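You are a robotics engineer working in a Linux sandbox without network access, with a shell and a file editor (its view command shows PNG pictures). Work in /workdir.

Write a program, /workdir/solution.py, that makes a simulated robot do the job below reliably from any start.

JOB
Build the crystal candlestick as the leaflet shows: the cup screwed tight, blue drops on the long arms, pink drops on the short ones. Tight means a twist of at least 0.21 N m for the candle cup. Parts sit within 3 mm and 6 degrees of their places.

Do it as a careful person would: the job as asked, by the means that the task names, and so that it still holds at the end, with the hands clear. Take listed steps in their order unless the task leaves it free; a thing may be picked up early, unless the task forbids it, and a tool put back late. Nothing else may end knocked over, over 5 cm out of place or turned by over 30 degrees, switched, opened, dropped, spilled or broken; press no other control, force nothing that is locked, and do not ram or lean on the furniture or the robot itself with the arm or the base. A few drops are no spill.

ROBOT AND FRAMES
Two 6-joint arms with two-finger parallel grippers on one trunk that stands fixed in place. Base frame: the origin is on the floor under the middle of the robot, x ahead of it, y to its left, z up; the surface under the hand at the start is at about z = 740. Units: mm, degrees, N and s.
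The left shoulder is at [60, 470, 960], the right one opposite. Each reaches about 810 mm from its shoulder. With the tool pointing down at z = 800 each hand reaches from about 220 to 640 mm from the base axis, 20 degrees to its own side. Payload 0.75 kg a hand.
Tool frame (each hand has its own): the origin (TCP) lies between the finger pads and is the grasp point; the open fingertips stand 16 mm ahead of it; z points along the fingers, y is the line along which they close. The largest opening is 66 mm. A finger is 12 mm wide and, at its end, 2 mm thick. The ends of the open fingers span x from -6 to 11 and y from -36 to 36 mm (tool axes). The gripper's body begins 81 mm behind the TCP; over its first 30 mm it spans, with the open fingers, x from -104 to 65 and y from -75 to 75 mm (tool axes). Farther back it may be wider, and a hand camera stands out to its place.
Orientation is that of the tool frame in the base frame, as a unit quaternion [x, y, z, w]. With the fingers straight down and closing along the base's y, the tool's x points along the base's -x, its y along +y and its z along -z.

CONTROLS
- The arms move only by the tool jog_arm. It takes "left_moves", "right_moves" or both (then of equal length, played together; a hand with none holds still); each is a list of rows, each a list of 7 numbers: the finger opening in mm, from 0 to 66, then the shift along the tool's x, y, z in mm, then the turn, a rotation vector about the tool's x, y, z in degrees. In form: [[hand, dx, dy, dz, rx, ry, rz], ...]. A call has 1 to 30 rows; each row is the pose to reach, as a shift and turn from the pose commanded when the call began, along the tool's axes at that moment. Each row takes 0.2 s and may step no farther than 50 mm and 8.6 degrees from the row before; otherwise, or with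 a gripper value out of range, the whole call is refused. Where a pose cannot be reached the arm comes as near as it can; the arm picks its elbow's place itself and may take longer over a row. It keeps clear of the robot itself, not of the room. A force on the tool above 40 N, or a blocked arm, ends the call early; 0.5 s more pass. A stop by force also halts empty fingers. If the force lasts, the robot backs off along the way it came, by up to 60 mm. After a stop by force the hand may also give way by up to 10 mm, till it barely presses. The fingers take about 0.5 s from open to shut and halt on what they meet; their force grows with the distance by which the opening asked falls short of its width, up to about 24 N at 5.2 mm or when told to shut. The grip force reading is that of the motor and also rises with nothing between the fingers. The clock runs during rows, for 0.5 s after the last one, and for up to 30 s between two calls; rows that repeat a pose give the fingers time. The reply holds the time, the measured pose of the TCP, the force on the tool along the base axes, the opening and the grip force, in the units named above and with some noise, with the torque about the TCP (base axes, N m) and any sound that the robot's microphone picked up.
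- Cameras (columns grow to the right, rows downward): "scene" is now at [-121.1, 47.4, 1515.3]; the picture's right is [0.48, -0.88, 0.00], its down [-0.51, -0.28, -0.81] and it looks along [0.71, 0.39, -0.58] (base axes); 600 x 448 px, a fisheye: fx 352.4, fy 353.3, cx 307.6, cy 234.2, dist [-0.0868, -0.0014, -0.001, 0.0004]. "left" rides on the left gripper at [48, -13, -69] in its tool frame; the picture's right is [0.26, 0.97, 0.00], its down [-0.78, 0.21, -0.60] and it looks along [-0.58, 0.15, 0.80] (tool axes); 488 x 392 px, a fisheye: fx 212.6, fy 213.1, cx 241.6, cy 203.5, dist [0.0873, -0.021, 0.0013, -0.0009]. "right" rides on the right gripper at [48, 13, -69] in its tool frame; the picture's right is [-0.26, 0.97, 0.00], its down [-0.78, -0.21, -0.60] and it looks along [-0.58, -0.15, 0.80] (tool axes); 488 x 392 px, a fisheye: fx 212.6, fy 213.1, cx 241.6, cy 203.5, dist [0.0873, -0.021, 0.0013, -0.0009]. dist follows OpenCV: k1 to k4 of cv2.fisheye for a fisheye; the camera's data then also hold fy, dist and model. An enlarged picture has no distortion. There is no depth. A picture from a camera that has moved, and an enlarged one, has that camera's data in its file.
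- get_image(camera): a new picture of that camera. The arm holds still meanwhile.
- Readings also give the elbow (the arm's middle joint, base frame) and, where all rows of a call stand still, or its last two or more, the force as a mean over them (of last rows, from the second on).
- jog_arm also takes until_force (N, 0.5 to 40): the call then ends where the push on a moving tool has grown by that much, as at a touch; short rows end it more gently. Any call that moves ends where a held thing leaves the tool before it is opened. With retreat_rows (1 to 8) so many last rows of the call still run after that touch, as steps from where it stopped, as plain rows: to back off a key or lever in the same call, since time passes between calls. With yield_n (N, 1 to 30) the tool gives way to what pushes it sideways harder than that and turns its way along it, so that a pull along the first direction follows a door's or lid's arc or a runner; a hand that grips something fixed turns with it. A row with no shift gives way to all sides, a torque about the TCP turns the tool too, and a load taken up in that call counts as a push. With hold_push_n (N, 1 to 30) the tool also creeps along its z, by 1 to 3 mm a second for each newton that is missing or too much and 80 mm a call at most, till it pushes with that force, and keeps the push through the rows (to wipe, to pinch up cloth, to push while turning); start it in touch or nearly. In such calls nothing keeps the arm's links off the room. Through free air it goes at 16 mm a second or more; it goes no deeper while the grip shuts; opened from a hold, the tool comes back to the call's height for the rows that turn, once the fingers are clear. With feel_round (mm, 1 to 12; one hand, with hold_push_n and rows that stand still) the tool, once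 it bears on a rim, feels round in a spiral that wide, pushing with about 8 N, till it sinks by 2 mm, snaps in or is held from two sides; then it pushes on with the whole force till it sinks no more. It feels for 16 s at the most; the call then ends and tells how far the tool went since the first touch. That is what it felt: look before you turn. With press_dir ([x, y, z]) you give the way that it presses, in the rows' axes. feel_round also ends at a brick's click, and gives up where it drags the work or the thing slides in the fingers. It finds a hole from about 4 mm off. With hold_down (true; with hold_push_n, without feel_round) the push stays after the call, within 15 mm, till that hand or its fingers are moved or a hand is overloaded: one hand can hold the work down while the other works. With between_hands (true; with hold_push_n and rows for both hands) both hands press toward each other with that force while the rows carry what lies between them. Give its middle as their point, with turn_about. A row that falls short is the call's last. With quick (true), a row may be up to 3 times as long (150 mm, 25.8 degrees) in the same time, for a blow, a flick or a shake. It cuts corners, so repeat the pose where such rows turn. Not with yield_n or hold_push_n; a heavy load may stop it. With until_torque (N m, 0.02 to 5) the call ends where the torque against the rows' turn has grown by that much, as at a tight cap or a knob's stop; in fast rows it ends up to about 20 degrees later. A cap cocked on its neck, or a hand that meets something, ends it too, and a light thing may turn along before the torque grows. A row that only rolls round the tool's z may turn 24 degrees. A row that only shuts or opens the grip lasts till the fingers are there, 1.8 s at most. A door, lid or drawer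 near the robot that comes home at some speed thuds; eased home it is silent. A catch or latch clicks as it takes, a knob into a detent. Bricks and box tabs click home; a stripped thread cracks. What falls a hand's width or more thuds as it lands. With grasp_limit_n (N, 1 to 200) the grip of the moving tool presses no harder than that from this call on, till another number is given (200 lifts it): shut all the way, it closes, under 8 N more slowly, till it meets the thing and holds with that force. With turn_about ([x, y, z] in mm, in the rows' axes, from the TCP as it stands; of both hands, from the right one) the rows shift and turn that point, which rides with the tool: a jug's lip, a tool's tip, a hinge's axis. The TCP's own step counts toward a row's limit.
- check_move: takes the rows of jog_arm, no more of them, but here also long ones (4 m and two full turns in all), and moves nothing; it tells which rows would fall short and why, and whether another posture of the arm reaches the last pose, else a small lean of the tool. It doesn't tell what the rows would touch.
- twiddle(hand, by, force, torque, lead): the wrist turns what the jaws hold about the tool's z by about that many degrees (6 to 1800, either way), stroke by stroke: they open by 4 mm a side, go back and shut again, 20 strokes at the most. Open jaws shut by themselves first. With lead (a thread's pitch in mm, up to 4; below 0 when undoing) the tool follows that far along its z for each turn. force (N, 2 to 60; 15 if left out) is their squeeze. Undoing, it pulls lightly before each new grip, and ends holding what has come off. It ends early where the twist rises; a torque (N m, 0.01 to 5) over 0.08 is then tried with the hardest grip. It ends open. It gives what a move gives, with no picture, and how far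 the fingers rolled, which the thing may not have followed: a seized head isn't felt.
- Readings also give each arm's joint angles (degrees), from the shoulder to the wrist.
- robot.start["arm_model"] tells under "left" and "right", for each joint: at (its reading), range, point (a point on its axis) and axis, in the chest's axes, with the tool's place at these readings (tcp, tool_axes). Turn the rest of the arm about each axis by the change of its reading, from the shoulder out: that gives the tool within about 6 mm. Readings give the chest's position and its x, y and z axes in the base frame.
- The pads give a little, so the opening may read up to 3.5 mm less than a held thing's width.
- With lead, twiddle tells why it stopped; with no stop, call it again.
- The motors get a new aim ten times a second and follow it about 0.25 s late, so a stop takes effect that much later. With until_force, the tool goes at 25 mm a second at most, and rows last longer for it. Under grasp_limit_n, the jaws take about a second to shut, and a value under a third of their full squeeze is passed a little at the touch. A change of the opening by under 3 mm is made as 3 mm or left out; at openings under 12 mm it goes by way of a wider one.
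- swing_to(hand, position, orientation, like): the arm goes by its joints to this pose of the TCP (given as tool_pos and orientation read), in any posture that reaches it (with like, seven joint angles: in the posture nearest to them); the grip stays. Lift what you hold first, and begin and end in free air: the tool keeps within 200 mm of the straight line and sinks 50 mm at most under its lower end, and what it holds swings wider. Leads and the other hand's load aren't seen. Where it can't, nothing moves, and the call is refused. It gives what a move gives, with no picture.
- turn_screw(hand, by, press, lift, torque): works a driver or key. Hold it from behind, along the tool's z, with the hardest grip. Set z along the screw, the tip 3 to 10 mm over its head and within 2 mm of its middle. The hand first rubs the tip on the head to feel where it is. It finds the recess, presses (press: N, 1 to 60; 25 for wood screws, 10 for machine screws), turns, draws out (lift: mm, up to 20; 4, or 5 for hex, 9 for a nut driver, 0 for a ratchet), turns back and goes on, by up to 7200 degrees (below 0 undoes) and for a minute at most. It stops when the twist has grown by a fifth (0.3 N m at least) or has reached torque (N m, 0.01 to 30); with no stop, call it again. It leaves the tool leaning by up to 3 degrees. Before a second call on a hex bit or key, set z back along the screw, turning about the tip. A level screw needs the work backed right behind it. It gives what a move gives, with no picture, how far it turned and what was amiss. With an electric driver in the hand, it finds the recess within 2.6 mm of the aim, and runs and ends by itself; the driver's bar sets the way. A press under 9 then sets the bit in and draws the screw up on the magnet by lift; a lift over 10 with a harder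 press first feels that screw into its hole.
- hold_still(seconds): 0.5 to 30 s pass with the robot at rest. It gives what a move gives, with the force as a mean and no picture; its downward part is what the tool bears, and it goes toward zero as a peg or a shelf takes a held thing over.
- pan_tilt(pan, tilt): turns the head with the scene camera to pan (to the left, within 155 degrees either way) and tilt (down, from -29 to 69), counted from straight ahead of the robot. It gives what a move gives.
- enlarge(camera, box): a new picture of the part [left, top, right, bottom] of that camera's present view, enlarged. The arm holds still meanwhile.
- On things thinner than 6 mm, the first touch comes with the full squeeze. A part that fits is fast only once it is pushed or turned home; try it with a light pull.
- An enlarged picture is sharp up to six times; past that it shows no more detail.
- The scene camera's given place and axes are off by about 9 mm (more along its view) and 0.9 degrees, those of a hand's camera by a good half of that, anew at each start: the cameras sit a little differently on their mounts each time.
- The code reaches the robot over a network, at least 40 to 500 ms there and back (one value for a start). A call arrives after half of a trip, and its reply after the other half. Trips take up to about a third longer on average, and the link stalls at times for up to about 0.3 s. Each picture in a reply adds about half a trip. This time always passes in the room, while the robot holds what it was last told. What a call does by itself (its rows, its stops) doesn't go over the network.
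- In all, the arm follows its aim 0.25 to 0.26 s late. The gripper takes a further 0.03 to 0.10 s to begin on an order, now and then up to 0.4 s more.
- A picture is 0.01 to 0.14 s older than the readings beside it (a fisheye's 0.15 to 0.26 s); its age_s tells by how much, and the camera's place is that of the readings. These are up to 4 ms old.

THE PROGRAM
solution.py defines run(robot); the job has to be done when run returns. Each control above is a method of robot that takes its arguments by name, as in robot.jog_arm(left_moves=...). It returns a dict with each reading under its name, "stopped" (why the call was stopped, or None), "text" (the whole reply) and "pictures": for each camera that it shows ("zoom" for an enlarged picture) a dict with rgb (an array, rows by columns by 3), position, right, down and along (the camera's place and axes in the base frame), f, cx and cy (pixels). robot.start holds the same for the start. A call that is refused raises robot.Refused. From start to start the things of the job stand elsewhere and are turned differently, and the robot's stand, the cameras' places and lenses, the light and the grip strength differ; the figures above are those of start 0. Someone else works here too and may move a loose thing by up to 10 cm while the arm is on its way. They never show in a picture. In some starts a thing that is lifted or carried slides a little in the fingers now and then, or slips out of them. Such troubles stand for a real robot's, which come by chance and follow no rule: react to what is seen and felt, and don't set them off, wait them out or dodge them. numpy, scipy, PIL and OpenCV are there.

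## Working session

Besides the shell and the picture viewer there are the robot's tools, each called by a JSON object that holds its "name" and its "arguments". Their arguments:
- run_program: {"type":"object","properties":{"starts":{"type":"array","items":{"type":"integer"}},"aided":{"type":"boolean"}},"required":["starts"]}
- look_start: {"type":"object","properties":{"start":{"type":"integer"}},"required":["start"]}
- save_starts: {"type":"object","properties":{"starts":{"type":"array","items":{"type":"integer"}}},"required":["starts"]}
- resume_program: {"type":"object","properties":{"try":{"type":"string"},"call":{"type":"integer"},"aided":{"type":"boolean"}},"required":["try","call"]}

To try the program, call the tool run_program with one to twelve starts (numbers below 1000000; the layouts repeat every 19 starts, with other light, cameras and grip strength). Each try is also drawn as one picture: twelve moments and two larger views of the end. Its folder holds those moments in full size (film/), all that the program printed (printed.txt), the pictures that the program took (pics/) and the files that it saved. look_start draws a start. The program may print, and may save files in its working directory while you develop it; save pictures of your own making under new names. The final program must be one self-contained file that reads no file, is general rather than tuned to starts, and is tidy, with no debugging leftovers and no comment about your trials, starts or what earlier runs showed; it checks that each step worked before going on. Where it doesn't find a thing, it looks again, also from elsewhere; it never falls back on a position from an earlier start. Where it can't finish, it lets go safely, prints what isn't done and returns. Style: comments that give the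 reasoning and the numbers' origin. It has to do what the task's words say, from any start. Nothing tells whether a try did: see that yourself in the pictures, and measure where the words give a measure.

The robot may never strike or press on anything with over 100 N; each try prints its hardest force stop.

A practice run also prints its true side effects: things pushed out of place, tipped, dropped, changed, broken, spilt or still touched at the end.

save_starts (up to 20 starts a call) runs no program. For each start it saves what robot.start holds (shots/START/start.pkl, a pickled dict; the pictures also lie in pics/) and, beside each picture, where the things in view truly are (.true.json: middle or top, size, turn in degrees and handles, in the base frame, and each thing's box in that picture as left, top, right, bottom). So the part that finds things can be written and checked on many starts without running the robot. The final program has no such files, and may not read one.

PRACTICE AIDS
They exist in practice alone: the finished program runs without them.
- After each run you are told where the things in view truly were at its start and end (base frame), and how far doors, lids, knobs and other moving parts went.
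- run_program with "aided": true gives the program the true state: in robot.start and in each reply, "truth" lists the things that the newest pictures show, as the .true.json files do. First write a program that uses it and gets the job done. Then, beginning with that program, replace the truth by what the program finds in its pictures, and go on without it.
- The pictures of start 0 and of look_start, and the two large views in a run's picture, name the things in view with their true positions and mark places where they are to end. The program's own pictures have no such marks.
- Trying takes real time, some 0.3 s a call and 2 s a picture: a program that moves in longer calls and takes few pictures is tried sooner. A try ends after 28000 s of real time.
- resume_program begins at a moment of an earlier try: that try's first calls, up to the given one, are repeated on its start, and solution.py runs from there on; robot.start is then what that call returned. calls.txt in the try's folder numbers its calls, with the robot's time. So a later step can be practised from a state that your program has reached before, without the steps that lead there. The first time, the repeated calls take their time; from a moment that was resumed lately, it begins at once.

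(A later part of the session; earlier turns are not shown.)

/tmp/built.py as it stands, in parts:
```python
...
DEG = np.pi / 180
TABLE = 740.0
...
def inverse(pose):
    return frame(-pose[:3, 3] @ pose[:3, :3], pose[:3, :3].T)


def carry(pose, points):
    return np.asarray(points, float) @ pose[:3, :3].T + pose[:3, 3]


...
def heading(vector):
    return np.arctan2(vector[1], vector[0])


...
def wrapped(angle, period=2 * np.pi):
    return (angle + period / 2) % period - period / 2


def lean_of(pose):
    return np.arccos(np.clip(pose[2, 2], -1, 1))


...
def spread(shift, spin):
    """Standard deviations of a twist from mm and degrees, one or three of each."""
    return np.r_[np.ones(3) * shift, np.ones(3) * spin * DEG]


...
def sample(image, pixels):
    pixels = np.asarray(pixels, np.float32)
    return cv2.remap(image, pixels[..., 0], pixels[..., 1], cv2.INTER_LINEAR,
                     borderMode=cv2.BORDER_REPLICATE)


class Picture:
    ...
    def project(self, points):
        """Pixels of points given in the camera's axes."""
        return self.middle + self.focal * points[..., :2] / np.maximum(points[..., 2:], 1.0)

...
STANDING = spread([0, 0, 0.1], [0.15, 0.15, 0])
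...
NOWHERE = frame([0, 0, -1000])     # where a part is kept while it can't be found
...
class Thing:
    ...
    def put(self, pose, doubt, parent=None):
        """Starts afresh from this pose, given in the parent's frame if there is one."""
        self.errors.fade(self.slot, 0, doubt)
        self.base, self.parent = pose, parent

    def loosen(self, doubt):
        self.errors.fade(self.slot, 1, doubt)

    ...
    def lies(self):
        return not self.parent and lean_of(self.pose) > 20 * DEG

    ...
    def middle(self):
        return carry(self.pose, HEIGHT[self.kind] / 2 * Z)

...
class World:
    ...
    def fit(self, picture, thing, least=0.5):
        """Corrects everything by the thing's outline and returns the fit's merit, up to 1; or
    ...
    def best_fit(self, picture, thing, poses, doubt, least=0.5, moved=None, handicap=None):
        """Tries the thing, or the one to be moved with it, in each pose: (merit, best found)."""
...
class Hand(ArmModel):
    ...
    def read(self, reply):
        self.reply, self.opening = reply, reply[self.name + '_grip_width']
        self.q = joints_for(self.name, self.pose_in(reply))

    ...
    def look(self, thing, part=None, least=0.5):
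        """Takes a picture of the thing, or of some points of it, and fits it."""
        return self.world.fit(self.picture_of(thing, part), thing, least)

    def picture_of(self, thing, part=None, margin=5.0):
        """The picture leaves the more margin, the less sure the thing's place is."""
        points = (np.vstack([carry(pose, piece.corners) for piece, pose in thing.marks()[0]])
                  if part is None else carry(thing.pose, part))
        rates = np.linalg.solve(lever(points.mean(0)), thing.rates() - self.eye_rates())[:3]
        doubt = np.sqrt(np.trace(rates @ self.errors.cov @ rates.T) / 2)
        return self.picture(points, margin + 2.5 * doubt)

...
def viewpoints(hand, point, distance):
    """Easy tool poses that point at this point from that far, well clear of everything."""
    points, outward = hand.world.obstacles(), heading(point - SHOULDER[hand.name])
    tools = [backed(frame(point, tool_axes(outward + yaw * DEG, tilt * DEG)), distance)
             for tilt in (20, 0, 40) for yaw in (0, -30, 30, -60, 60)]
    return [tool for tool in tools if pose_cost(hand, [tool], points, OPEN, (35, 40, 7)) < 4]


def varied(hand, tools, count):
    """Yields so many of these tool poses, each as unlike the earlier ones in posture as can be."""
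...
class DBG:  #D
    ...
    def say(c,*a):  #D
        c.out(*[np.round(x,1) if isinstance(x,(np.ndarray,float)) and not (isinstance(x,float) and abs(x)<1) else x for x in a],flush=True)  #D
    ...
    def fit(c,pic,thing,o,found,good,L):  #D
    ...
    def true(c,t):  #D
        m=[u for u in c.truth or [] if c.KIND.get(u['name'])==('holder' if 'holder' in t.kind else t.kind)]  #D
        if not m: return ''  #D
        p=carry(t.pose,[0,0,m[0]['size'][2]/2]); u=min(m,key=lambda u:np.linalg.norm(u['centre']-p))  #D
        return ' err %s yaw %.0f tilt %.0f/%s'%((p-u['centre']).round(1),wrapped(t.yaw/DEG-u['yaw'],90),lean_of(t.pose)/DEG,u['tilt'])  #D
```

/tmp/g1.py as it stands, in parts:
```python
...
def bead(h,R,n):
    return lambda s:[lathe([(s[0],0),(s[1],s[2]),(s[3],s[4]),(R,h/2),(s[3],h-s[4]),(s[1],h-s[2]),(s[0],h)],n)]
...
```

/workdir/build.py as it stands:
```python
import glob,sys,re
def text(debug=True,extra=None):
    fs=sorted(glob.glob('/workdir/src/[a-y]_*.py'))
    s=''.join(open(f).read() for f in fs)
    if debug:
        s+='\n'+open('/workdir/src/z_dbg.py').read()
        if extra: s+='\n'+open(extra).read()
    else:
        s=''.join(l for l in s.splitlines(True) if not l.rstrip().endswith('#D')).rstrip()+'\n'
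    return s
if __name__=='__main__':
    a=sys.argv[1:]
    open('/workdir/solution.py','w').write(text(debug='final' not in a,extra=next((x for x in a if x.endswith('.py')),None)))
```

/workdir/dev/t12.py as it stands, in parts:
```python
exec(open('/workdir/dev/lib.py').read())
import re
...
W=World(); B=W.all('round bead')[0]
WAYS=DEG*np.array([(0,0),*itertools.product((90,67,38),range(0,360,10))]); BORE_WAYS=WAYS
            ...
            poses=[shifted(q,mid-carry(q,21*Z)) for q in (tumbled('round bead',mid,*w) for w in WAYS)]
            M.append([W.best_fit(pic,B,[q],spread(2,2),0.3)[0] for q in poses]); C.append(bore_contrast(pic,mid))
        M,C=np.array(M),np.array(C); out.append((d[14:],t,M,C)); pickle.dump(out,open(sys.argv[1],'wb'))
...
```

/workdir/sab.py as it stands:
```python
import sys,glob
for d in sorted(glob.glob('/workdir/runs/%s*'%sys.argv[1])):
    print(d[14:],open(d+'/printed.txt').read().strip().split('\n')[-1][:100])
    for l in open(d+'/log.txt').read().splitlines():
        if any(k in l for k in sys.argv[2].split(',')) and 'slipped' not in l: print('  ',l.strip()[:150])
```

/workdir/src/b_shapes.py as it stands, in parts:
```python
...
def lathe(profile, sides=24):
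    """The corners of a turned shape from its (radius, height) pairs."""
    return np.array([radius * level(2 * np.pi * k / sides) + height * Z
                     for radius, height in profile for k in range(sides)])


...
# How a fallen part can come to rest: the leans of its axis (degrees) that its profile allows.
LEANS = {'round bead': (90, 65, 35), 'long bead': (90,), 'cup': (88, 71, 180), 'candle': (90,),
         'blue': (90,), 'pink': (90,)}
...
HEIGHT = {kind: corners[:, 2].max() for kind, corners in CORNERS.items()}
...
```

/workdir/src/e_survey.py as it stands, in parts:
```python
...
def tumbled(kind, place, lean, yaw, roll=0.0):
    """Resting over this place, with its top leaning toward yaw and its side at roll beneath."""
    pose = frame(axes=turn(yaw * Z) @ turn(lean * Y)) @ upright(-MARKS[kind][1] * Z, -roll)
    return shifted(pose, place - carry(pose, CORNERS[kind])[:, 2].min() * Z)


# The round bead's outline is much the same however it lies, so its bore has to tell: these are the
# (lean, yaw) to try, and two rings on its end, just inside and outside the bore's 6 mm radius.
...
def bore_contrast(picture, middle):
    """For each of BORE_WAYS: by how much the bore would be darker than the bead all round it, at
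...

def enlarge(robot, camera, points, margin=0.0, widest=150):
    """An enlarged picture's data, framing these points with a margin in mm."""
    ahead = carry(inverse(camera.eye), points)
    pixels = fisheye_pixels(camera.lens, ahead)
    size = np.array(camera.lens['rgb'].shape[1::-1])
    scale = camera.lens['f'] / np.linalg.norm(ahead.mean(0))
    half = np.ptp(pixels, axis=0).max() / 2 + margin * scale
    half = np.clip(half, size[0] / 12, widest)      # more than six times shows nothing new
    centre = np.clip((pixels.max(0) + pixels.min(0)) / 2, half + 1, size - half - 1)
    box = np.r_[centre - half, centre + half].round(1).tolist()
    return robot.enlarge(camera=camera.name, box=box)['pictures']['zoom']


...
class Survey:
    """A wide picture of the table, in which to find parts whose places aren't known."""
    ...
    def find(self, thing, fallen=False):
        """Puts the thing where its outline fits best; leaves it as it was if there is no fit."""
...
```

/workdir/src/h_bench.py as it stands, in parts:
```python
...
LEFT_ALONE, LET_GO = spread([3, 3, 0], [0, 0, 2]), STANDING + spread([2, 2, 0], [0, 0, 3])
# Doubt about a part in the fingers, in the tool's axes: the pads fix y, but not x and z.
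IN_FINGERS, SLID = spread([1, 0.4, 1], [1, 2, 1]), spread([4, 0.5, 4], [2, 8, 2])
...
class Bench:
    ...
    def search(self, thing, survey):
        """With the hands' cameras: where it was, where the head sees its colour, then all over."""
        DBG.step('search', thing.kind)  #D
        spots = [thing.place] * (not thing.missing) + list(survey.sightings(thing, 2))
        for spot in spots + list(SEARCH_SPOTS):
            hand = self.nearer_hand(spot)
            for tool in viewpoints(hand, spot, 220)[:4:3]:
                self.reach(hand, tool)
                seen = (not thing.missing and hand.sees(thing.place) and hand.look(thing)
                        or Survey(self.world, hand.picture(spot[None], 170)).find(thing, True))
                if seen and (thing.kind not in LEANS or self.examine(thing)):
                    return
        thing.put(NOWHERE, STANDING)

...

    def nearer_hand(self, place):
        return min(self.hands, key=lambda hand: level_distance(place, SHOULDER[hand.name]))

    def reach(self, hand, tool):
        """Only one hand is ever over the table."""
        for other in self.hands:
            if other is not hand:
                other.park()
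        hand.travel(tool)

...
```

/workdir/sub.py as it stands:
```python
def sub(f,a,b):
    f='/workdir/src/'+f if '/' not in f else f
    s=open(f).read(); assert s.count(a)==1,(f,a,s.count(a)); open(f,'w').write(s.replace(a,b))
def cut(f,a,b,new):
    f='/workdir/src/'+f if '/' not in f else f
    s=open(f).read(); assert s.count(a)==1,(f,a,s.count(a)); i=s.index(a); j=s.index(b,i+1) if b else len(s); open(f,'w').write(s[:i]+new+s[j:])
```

```bash
cd /workdir && cat > /tmp/e6.py <<'EOF'
import sys; sys.path.insert(0,'/workdir')
from sub import *
sub('b_shapes.py',"'round bead': (90, 65, 35)","'round bead': (90, 67, 38)")
sub('b_shapes.py',"'cup': (88, 71, 180)","'cup': (88, 70, 180)")
cut('e_survey.py',"# The round bead's outline is much","def enlarge(",'''def bore_contrast(picture, pose):
    """By how much the round bead's bore, 6 mm in radius, is darker than the face all round it,
    if the bead has this pose. Each end counts as far as it is turned to the camera."""
    pose, height, contrast = inverse(picture.camera.eye) @ pose, HEIGHT['round bead'], 0.0
    for end, outward in ((0, -pose[:3, 2]), (height, pose[:3, 2])):
        rings = carry(pose, lathe([(4.3, end), (7.7, end)], 16)).reshape(2, 16, 3)
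        facing = -outward @ rings[0, 0] / np.linalg.norm(rings[0, 0])
        inside, outside = np.log(sample(picture.rgb, picture.project(rings)).max(2) + 0.02)
        contrast += max(0, facing - 0.15) * np.clip(outside - inside, -1, 0.4).mean()
    return contrast


''')
cut('h_bench.py',"                if seen and (thing.kind not in LEANS","    def nearer_hand(",'''                examine = self.find_bore if thing.kind == 'round bead' else self.examine
                if seen and (thing.kind not in LEANS or examine(thing)):
                    return
        thing.put(NOWHERE, STANDING)

    def close_looks(self, thing, count):
        """Yields a hand at each of so many places close to the thing."""
        hand = self.nearer_hand(thing.middle)
        for tool in varied(hand, viewpoints(hand, thing.middle, 110), count):
            self.reach(hand, tool)
            yield hand

    def examine(self, thing):
        """Tells from close by whether the thing stands or how it lies."""
        for number, hand in enumerate(self.close_looks(thing, 2)):
            if number:
                hand.look(thing)
            elif not Survey(self.world, hand.picture(thing.middle[None], 70)).find(thing, True):
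                return False
        thing.put(thing.pose, SETTLED)
        DBG.say('   examined', thing.kind, 'lean', lean_of(thing.pose) / DEG, 'toward', heading(thing.pose[:, 2]) / DEG, DBG.true(thing))  #D
        return True

    def find_bore(self, bead):
        """The like for the round bead. Its outline changes little as it rolls, so each way in
        which it can rest is rated in five pictures, by its outline and by its bore."""
        ways = np.radians([(0, 0), *itertools.product(LEANS[bead.kind], range(0, 360, 10))])
        merits = np.zeros(len(ways))

        def resting(way):
            return tumbled(bead.kind, np.r_[bead.middle[:2], TABLE], *way)

        for hand in self.close_looks(bead, 5):
            bead.loosen(spread(3, 0))
            picture = hand.picture_of(bead)
            for k, way in enumerate(ways if self.world.fit(picture, bead) else []):
                merit, pose = self.world.best_fit(picture, bead, [resting(way)], spread(2, 2), 0.3)
                merits[k] += merit and merit + bore_contrast(picture, pose)
            DBG.say('   bore', ways[merits.argmax()] / DEG, (merits.max() - merits[(abs(wrapped(ways - ways[merits.argmax()], np.pi)) > 21 * DEG).any(1)].max()).round(2))  #D
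        bead.put(resting(ways[merits.argmax()]), SETTLED)
        DBG.say('   examined', bead.kind, DBG.true(bead))  #D
        return merits.any()

''')
sub('h_bench.py',"""# Doubt about a part in the fingers""","""SETTLED = LET_GO + spread([0, 0, 0.5], 0)   # and about one that has come to rest after a fall
# Doubt about a part in the fingers""")
s=open('/workdir/dev/t12.py').read()
s=s.replace("M.append([W.best_fit(pic,B,[q],spread(2,2),0.3)[0] for q in poses]); C.append(bore_contrast(pic,mid))","R=[W.best_fit(pic,B,[tumbled('round bead',np.r_[mid[:2],TABLE],*w)],spread(2,2),0.3) for w in WAYS]; M.append([r[0] for r in R]); C.append([r[0] and bore_contrast(pic,r[1]) for r in R])")
open('/workdir/dev/t12.py','w').write(s)
EOF
python3 /tmp/e6.py; export OMP_NUM_THREADS=1; (timeout 570 python3 dev/t12.py /tmp/b1.pkl 042 4 > /tmp/o1.txt 2>&1 & timeout 570 python3 dev/t12.py /tmp/b2.pkl 041 2 > /tmp/o2.txt 2>&1; wait; cut -c1-220 /tmp/o1.txt /tmp/o2.txt)
```

```text
042_start61 ('35 toward 58.2 ', '38') 5 outline [38. 60.] +0.16 bore [38. 50.] +0.60 both [38. 60.] +0.75 38s
042_start61 ('65 toward -1.6 ', '67') 5 outline [ 67. 350.] +0.11 bore [ 67. 100.] +0.02 both [67.  0.] +0.21 34s
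042_start61 ('90 toward 38.3 ', '67') 5 outline [ 67. 300.] +0.22 bore [ 38. 240.] +0.04 both [ 67. 300.] +0.23 25s
042_start68 ('35 toward -3.9 ', '38') 5 outline [ 38. 180.] +0.09 bore [ 38. 340.] +0.23 both [ 38. 350.] +0.33 25s
042_start68 ('65 toward -102.5 ', '67') 5 outline [ 67. 250.] +0.22 bore [ 67. 250.] +0.10 both [ 67. 250.] +0.38 24s
042_start68 ('90 toward 59.2 ', '90') 5 outline [0. 0.] +0.01 bore [90. 60.] +0.03 both [90. 60.] +0.15 24s
042_start68 ('', '90') 5 outline [ 90. 280.] +0.07 bore [ 90. 290.] +0.20 both [ 90. 110.] +0.49 24s
041_start60 ('fell', '0') 5 outline [0. 0.] +0.23 bore [0. 0.] +0.86 both [0. 0.] +1.18 35s
041_start60 ('fell', '180') 3 outline [90. 80.] +0.07 bore [0. 0.] +0.60 both [0. 0.] +0.56 20s
041_start61 ('fell', '0') 5 outline [0. 0.] +0.28 bore [0. 0.] +1.15 both [0. 0.] +1.43 30s
041_start61 ('fell', '0') 5 outline [0. 0.] +0.30 bore [0. 0.] +1.17 both [0. 0.] +1.53 25s
041_start62 ('fell', '0') 5 outline [0. 0.] +0.24 bore [0. 0.] +1.20 both [0. 0.] +1.48 25s
041_start62 ('fell', '0') 5 outline [0. 0.] +0.14 bore [0. 0.] +1.19 both [0. 0.] +1.37 24s
041_start63 ('fell', '0') 5 outline [ 67. 140.] +0.09 bore [0. 0.] +1.06 both [0. 0.] +1.10 24s
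041_start63 ('fell', '0') 5 outline [ 67. 140.] +0.06 bore [0. 0.] +1.11 both [0. 0.] +1.05 23s
```

```bash
cd /workdir && ls && ls dev && wc -l src/*.py && cat top.sh && cat dev/x_topple.py
```

```text
build.py
dev
lg.sh
mont.py
pics
rep.py
resume.py
runs
sab.py
shots
solution.py
src
start0
sub.py
top.sh
base0.py
drift.py
dropfit.py
final_039.py
fing.py
geo.py
kin.py
lib.py
moved.py
over.py
plot.py
replay.py
see0.py
slides.py
src_032
src_033
src_035
src_040a
surv.py
t1.py
t10.py
t11.py
t12.py
t2.py
t3.py
t4.py
t5.py
t6.py
t7.py
t8.py
t9.py
x_cap.py
x_cup.py
x_drop.py
x_drop2.py
x_drop3.py
x_servo.py
x_survey.py
x_topple.py
   156 src/a_head.py
   143 src/b_shapes.py
   216 src/c_see.py
   348 src/d_world.py
   164 src/e_survey.py
   345 src/f_hand.py
   279 src/g_plan.py
   364 src/h_bench.py
   464 src/i_job.py
    88 src/z_dbg.py
  2567 total
python3 sab.py $1 TOPPLED,RESULT,SETBACK,examined,topple,bore," take ",width | sed 's/== call [0-9]* t [0-9]* //; s/ err .* tilt/ tilt/; s/round bead/rb/' | awk '/bore/{b=$0;next} {if(b)print b; b=""; print}' | cut -c1-100 | awk '{printf "%s%s", $0, (/RESULT/?"\n":" |")}' | tr -s ' '
# dev only: lays parts down in tumbled poses, forgets them, and has them stood up again
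def truth(t):
    DBG.raw.get_image(camera='scene'); return [(u['centre'],u['tilt']) for u in DBG.truth or [] if DBG.KIND.get(u['name'])==t.kind]
def topple(J,t,lean,tilt):
    places=spare_places(J.world,J.table,t,J.site)[:4]
    ways=sorted((w for w in ways_to_take(J.hands,t,1) if abs(np.arccos(-w[2][2,2])/DEG-tilt)<3 and w[2][2,0]*(tilt-90)>0 and not by_ends(w[2])),key=lambda w:w[0])
    for place in places:
        for c,h,g in ways[:6]:
            goals=[tumbled(t.kind,place,lean*DEG,y*DEG,heading(g[:,2])) for y in J.world.random.permutation(np.arange(0,360,20))]
            goals=[p for p in goals if np.isfinite(best_setting(h,t.kind,g,[p],35,[t],CRAMPED)[0])][:2]
            if goals:
                J.take(h,t,g,1); h.move(shifted(h.tool,30*Z),learn=False)
                try: J.set_down(h,goals)
                except Setback as e: DBG.say('   topple:',e); J.recover()
                DBG.step('TOPPLED',t.kind,lean,'toward',heading(t.pose[:,2])/DEG,truth(t)); return
    DBG.step('TOPPLED not',t.kind,lean,len(ways))
_lying=grips_for_lying; ENDS=[False]
def grips_for_lying(t,c): return ((a,g) for a,g in _lying(t,c) if by_ends(g) or not ENDS[0])
def run(robot):
    g=np.random.default_rng(int(abs(robot.start['left_tool_pos'][0])*10)); J=Job(DBG.start(robot))
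    while J.open_steps()[0][0].split()[0] in('find','stand'): J.attempt(*J.open_steps()[0]) or J.recover()
    for kind,stages,ends in (('round bead',[(35,20)],0),('round bead',[(65,40)],0),('round bead',[(90,45)],0),('cup',[(88,45),(180,135)],0),('cup',[(71,35)],1),('long bead',[(90,45)],1)):
        t=J.part(kind)
        if t.missing: continue
        for s in stages: J.attempt('topple',partial(topple,J,t,*s)) or J.recover()
        t.put(NOWHERE,STANDING); J.recover(); ENDS[0]=ends
        for k in range(4):
            if not t.lies: break
            J.attempt('stand',partial(J.make_way,t)) or J.attempt('rec',J.recover); ENDS[0]=0
        ENDS[0]=0; DBG.step('RESULT',kind,k,truth(t))
    DBG.final(J)
```

```bash
cd /workdir && python3 build.py dev/x_topple.py && wc -l solution.py && python3 -c "import ast;ast.parse(open('solution.py').read())"
```

```text
2600 solution.py
```

{"name": "run_program", "arguments": {"starts": [61,68], "aided": true}}

```text
start 61: the program ran to its end; ended at 1167 s after 443 calls; force stops 0; side effects: none; picture: runs/043_start61/film.png
truly, at the start (base frame, mm): candlestick foot middle [350.0, 0.0, 817.0], turned 79.0 degrees; round stem bead middle [298.0, 157.0, 761.0], turned -14.0 degrees; long stem bead middle [390.0, 118.0, 768.0], turned 117.0 degrees; hook crown middle [526.0, 115.0, 748.0], turned -96.0 degrees; candle middle [560.0, -15.0, 775.0], turned 91.0 degrees; long prism drop middle [460.0, -112.0, 789.0], turned 1.0 degrees; long prism drop middle [506.0, -111.0, 789.0], turned 1.0 degrees; long prism drop middle [552.0, -110.0, 789.0], turned 1.0 degrees; long prism drop middle [598.0, -110.0, 789.0], turned 1.0 degrees; short prism drop middle [427.0, -213.0, 778.0], turned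 -13.0 degrees; short prism drop middle [472.0, -223.0, 778.0], turned -13.0 degrees; short prism drop middle [516.0, -234.0, 778.0], turned -13.0 degrees; short prism drop middle [561.0, -245.0, 778.0], turned -13.0 degrees; candle cup middle [482.0, -14.0, 755.0], turned 64.0 degrees; drop holder middle [494.0, -229.0, 753.0], turned -103.0 degrees; drop holder middle [529.0, -111.0, 753.0], turned -89.0 degrees
truly, at the end (base frame, mm): candlestick foot middle [307.0, 39.0, 817.0], turned 75.0 degrees; round stem bead middle [275.0, 186.0, 761.0], turned -67.0 degrees; long stem bead middle [320.0, 276.0, 768.0], turned 113.0 degrees; hook crown middle [526.0, 115.0, 748.0], turned -96.0 degrees; candle middle [560.0, -15.0, 775.0], turned 91.0 degrees; long prism drop middle [460.0, -112.0, 789.0], turned 1.0 degrees; long prism drop middle [506.0, -111.0, 789.0], turned 1.0 degrees; long prism drop middle [552.0, -110.0, 789.0], turned 1.0 degrees; long prism drop middle [598.0, -110.0, 789.0], turned 1.0 degrees; short prism drop middle [427.0, -213.0, 778.0], turned -13.0 degrees; short prism drop middle [472.0, -223.0, 778.0], turned -13.0 degrees; short prism drop middle [516.0, -234.0, 778.0], turned -13.0 degrees; short prism drop middle [561.0, -245.0, 778.0], turned -13.0 degrees; candle cup middle [411.0, 217.0, 755.0], turned 2.0 degrees; sample sign middle [650.0, 268.0, 757.0], turned -84.0 degrees; sample lustre middle [755.0, 280.0, 855.0], turned -82.0 degrees

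start 68: the program ran to its end; ended at 1174 s after 437 calls; force stops 0; side effects: none; picture: runs/043_start68/film.png
truly, at the start (base frame, mm): candlestick foot middle [403.0, 22.0, 817.0], turned 13.0 degrees; round stem bead middle [467.0, 177.0, 761.0], turned -71.0 degrees; long stem bead middle [277.0, -224.0, 768.0], turned -116.0 degrees; hook crown middle [379.0, 375.0, 748.0], turned -102.0 degrees; candle middle [403.0, 118.0, 775.0], turned -114.0 degrees; long prism drop middle [380.0, -136.0, 789.0], turned 10.0 degrees; long prism drop middle [426.0, -127.0, 789.0], turned 10.0 degrees; long prism drop middle [471.0, -119.0, 789.0], turned 10.0 degrees; long prism drop middle [516.0, -111.0, 789.0], turned 10.0 degrees; short prism drop middle [377.0, -235.0, 778.0], turned 12.0 degrees; short prism drop middle [422.0, -226.0, 778.0], turned 12.0 degrees; short prism drop middle [467.0, -217.0, 778.0], turned 12.0 degrees; short prism drop middle [512.0, -208.0, 778.0], turned 12.0 degrees; candle cup middle [564.0, 83.0, 755.0], turned 28.0 degrees; drop holder middle [448.0, -123.0, 753.0], turned -80.0 degrees; drop holder middle [445.0, -221.0, 753.0], turned -78.0 degrees
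truly, at the end (base frame, mm): candlestick foot middle [326.0, 66.0, 817.0], turned 0.0 degrees; round stem bead middle [476.0, 182.0, 761.0], turned -128.0 degrees; long stem bead middle [262.0, -219.0, 768.0], turned -127.0 degrees; hook crown middle [379.0, 375.0, 748.0], turned -102.0 degrees; candle middle [383.0, 229.0, 775.0], turned -165.0 degrees; long prism drop middle [380.0, -136.0, 789.0], turned 10.0 degrees; long prism drop middle [426.0, -127.0, 789.0], turned 10.0 degrees; long prism drop middle [471.0, -119.0, 789.0], turned 10.0 degrees; long prism drop middle [516.0, -111.0, 789.0], turned 10.0 degrees; short prism drop middle [377.0, -235.0, 778.0], turned 12.0 degrees; short prism drop middle [422.0, -226.0, 778.0], turned 12.0 degrees; short prism drop middle [467.0, -217.0, 778.0], turned 12.0 degrees; candle cup middle [551.0, 254.0, 755.0], turned -66.0 degrees; drop holder middle [445.0, -221.0, 753.0], turned -78.0 degrees; drop holder middle [448.0, -123.0, 753.0], turned -80.0 degrees
Could not stand: the round bead has to be taken in another way.
Could not rec: the left arm does not reach that far.
```

```bash
cd /workdir && ls runs | tail -5 && bash top.sh 043
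```

```text
041_start63
042_start61
042_start68
043_start61
043_start68
043_start61 | take foot left tilt 0.0 | width 8.5 | take rb left tilt 20.0 | width 46.4 | TOPPLED rb 35 toward 58.3 [([306.0, 187.0, 763.0], 38)] | bore [38. 60.] 0.77 | examined rb tilt 38/38 | take rb left tilt 35.0 | width 44.1 | RESULT rb 1 [([305.0, 188.0, 761.0], 0)]
 take rb left tilt 40.0 | width 46.4 | TOPPLED rb 65 toward 61.6 [([301.0, 189.0, 763.0], 67)] | bore [ 90. 320.] 0.0 | examined rb tilt 90/67 | take rb left tilt 85.0 | width 46.3 | take rb left tilt 45.0 | width 46.3 | RESULT rb 2 [([278.0, 202.0, 763.0], 113)]
 take rb left tilt 45.0 | width 45.4 | TOPPLED rb 90 toward 65.4 [([274.0, 207.0, 763.0], 67)] | bore [ 67. 170.] 0.65 | examined rb tilt 67/67 | take rb left tilt 75.0 | width 43.4 | take rb left tilt 45.0 | width 43.4 | RESULT rb 2 [([275.0, 186.0, 761.0], 0)]
 take cup left tilt 45.0 | width 28.1 | TOPPLED cup 88 toward 62.9 [([422.0, 196.0, 754.0], 71)] | TOPPLED not cup 180 0 | examined cup lean 71.4 toward 57.9 tilt 71/71 | take cup left tilt 40.0 | width 28.3 | RESULT cup 1 [([425.0, 202.0, 755.0], 0)]
 take cup left tilt 35.0 | width 30.1 | TOPPLED cup 71 toward 53.6 [([427.0, 197.0, 754.0], 71)] | examined cup lean 71.6 toward 53.2 tilt 72/71 | take cup left tilt 90.0 | width 29.5 | take cup left tilt 45.0 | width 28.1 | RESULT cup 2 [([411.0, 217.0, 755.0], 0)]
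 take long bead left tilt 45.0 | width 33.1 | TOPPLED long bead 90 toward 40.3 [([332.0, 282.0, 756.0], 90)] | examined long bead lean 91.3 toward 39.3 tilt 91/90 | take long bead left tilt 90.0 | width 55.4 | take long bead left tilt 50.0 | width 30.8 | RESULT long bead 2 [([320.0, 276.0, 768.0], 0)]
043_start68 Could not rec: the left arm does not reach that far. | take candle left tilt 0.0 | width 19.2 | take foot left tilt 0.0 | width 8.6 | take rb left tilt 20.0 | width 46.2 | TOPPLED rb 35 toward 18.0 [([474.0, 178.0, 763.0], 38)] | bore [38. 10.] 0.45 | examined rb tilt 38/38 | take rb left tilt 35.0 | width 43.1 | RESULT rb 1 [([476.0, 183.0, 761.0], 0)]
 take rb left tilt 40.0 | width 45.4 | TOPPLED rb 65 toward 36.6 [([486.0, 184.0, 762.0], 90)] | bore [90. 40.] 0.42 | examined rb tilt 90/90 | take rb left tilt 45.0 | width 46.7 | RESULT rb 1 [([475.0, 165.0, 761.0], 0)]
 take rb left tilt 45.0 | width 46.2 | TOPPLED rb 90 toward 59.3 [([471.0, 171.0, 762.0], 90)] | bore [ 90. 240.] 0.34 | examined rb tilt 90/90 | take rb left tilt 45.0 | SETBACK stand the rb has to be taken in another way | SETBACK rec the left arm does not reach that far | take rb left tilt 90.0 | width 43.1 | take rb left tilt 40.0 | width 43.3 | RESULT rb 3 [([476.0, 182.0, 761.0], 180)]
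 TOPPLED not cup 88 0 | TOPPLED not cup 180 0 | bore [0. 0.] 1.3 | examined rb tilt 0/180 | examined cup lean 0.053135538564321294 toward 173.0 tilt 0/0 | RESULT cup 0 [([564.0, 83.0, 755.0], 0)]
 take cup left tilt 35.0 | width 28.1 | TOPPLED cup 71 toward 120.9 [([553.0, 252.0, 754.0], 70)] | examined cup lean 68.7 toward 121.5 tilt 69/70 | take cup left tilt 90.0 | width 29.4 | take cup left tilt 40.0 | width 28.3 | RESULT cup 2 [([551.0, 254.0, 755.0], 0)]
 take long bead right tilt 45.0 | width 32.7 | TOPPLED long bead 90 toward -60.0 [([264.0, -218.0, 756.0], 90)] | examined long bead lean 91.7 toward -59.5 tilt 92/90 | take long bead right tilt 90.0 | width 55.5 | take long bead right tilt 50.0 | width 30.8 | RESULT long bead 2 [([262.0, -219.0, 768.0], 0)]
```

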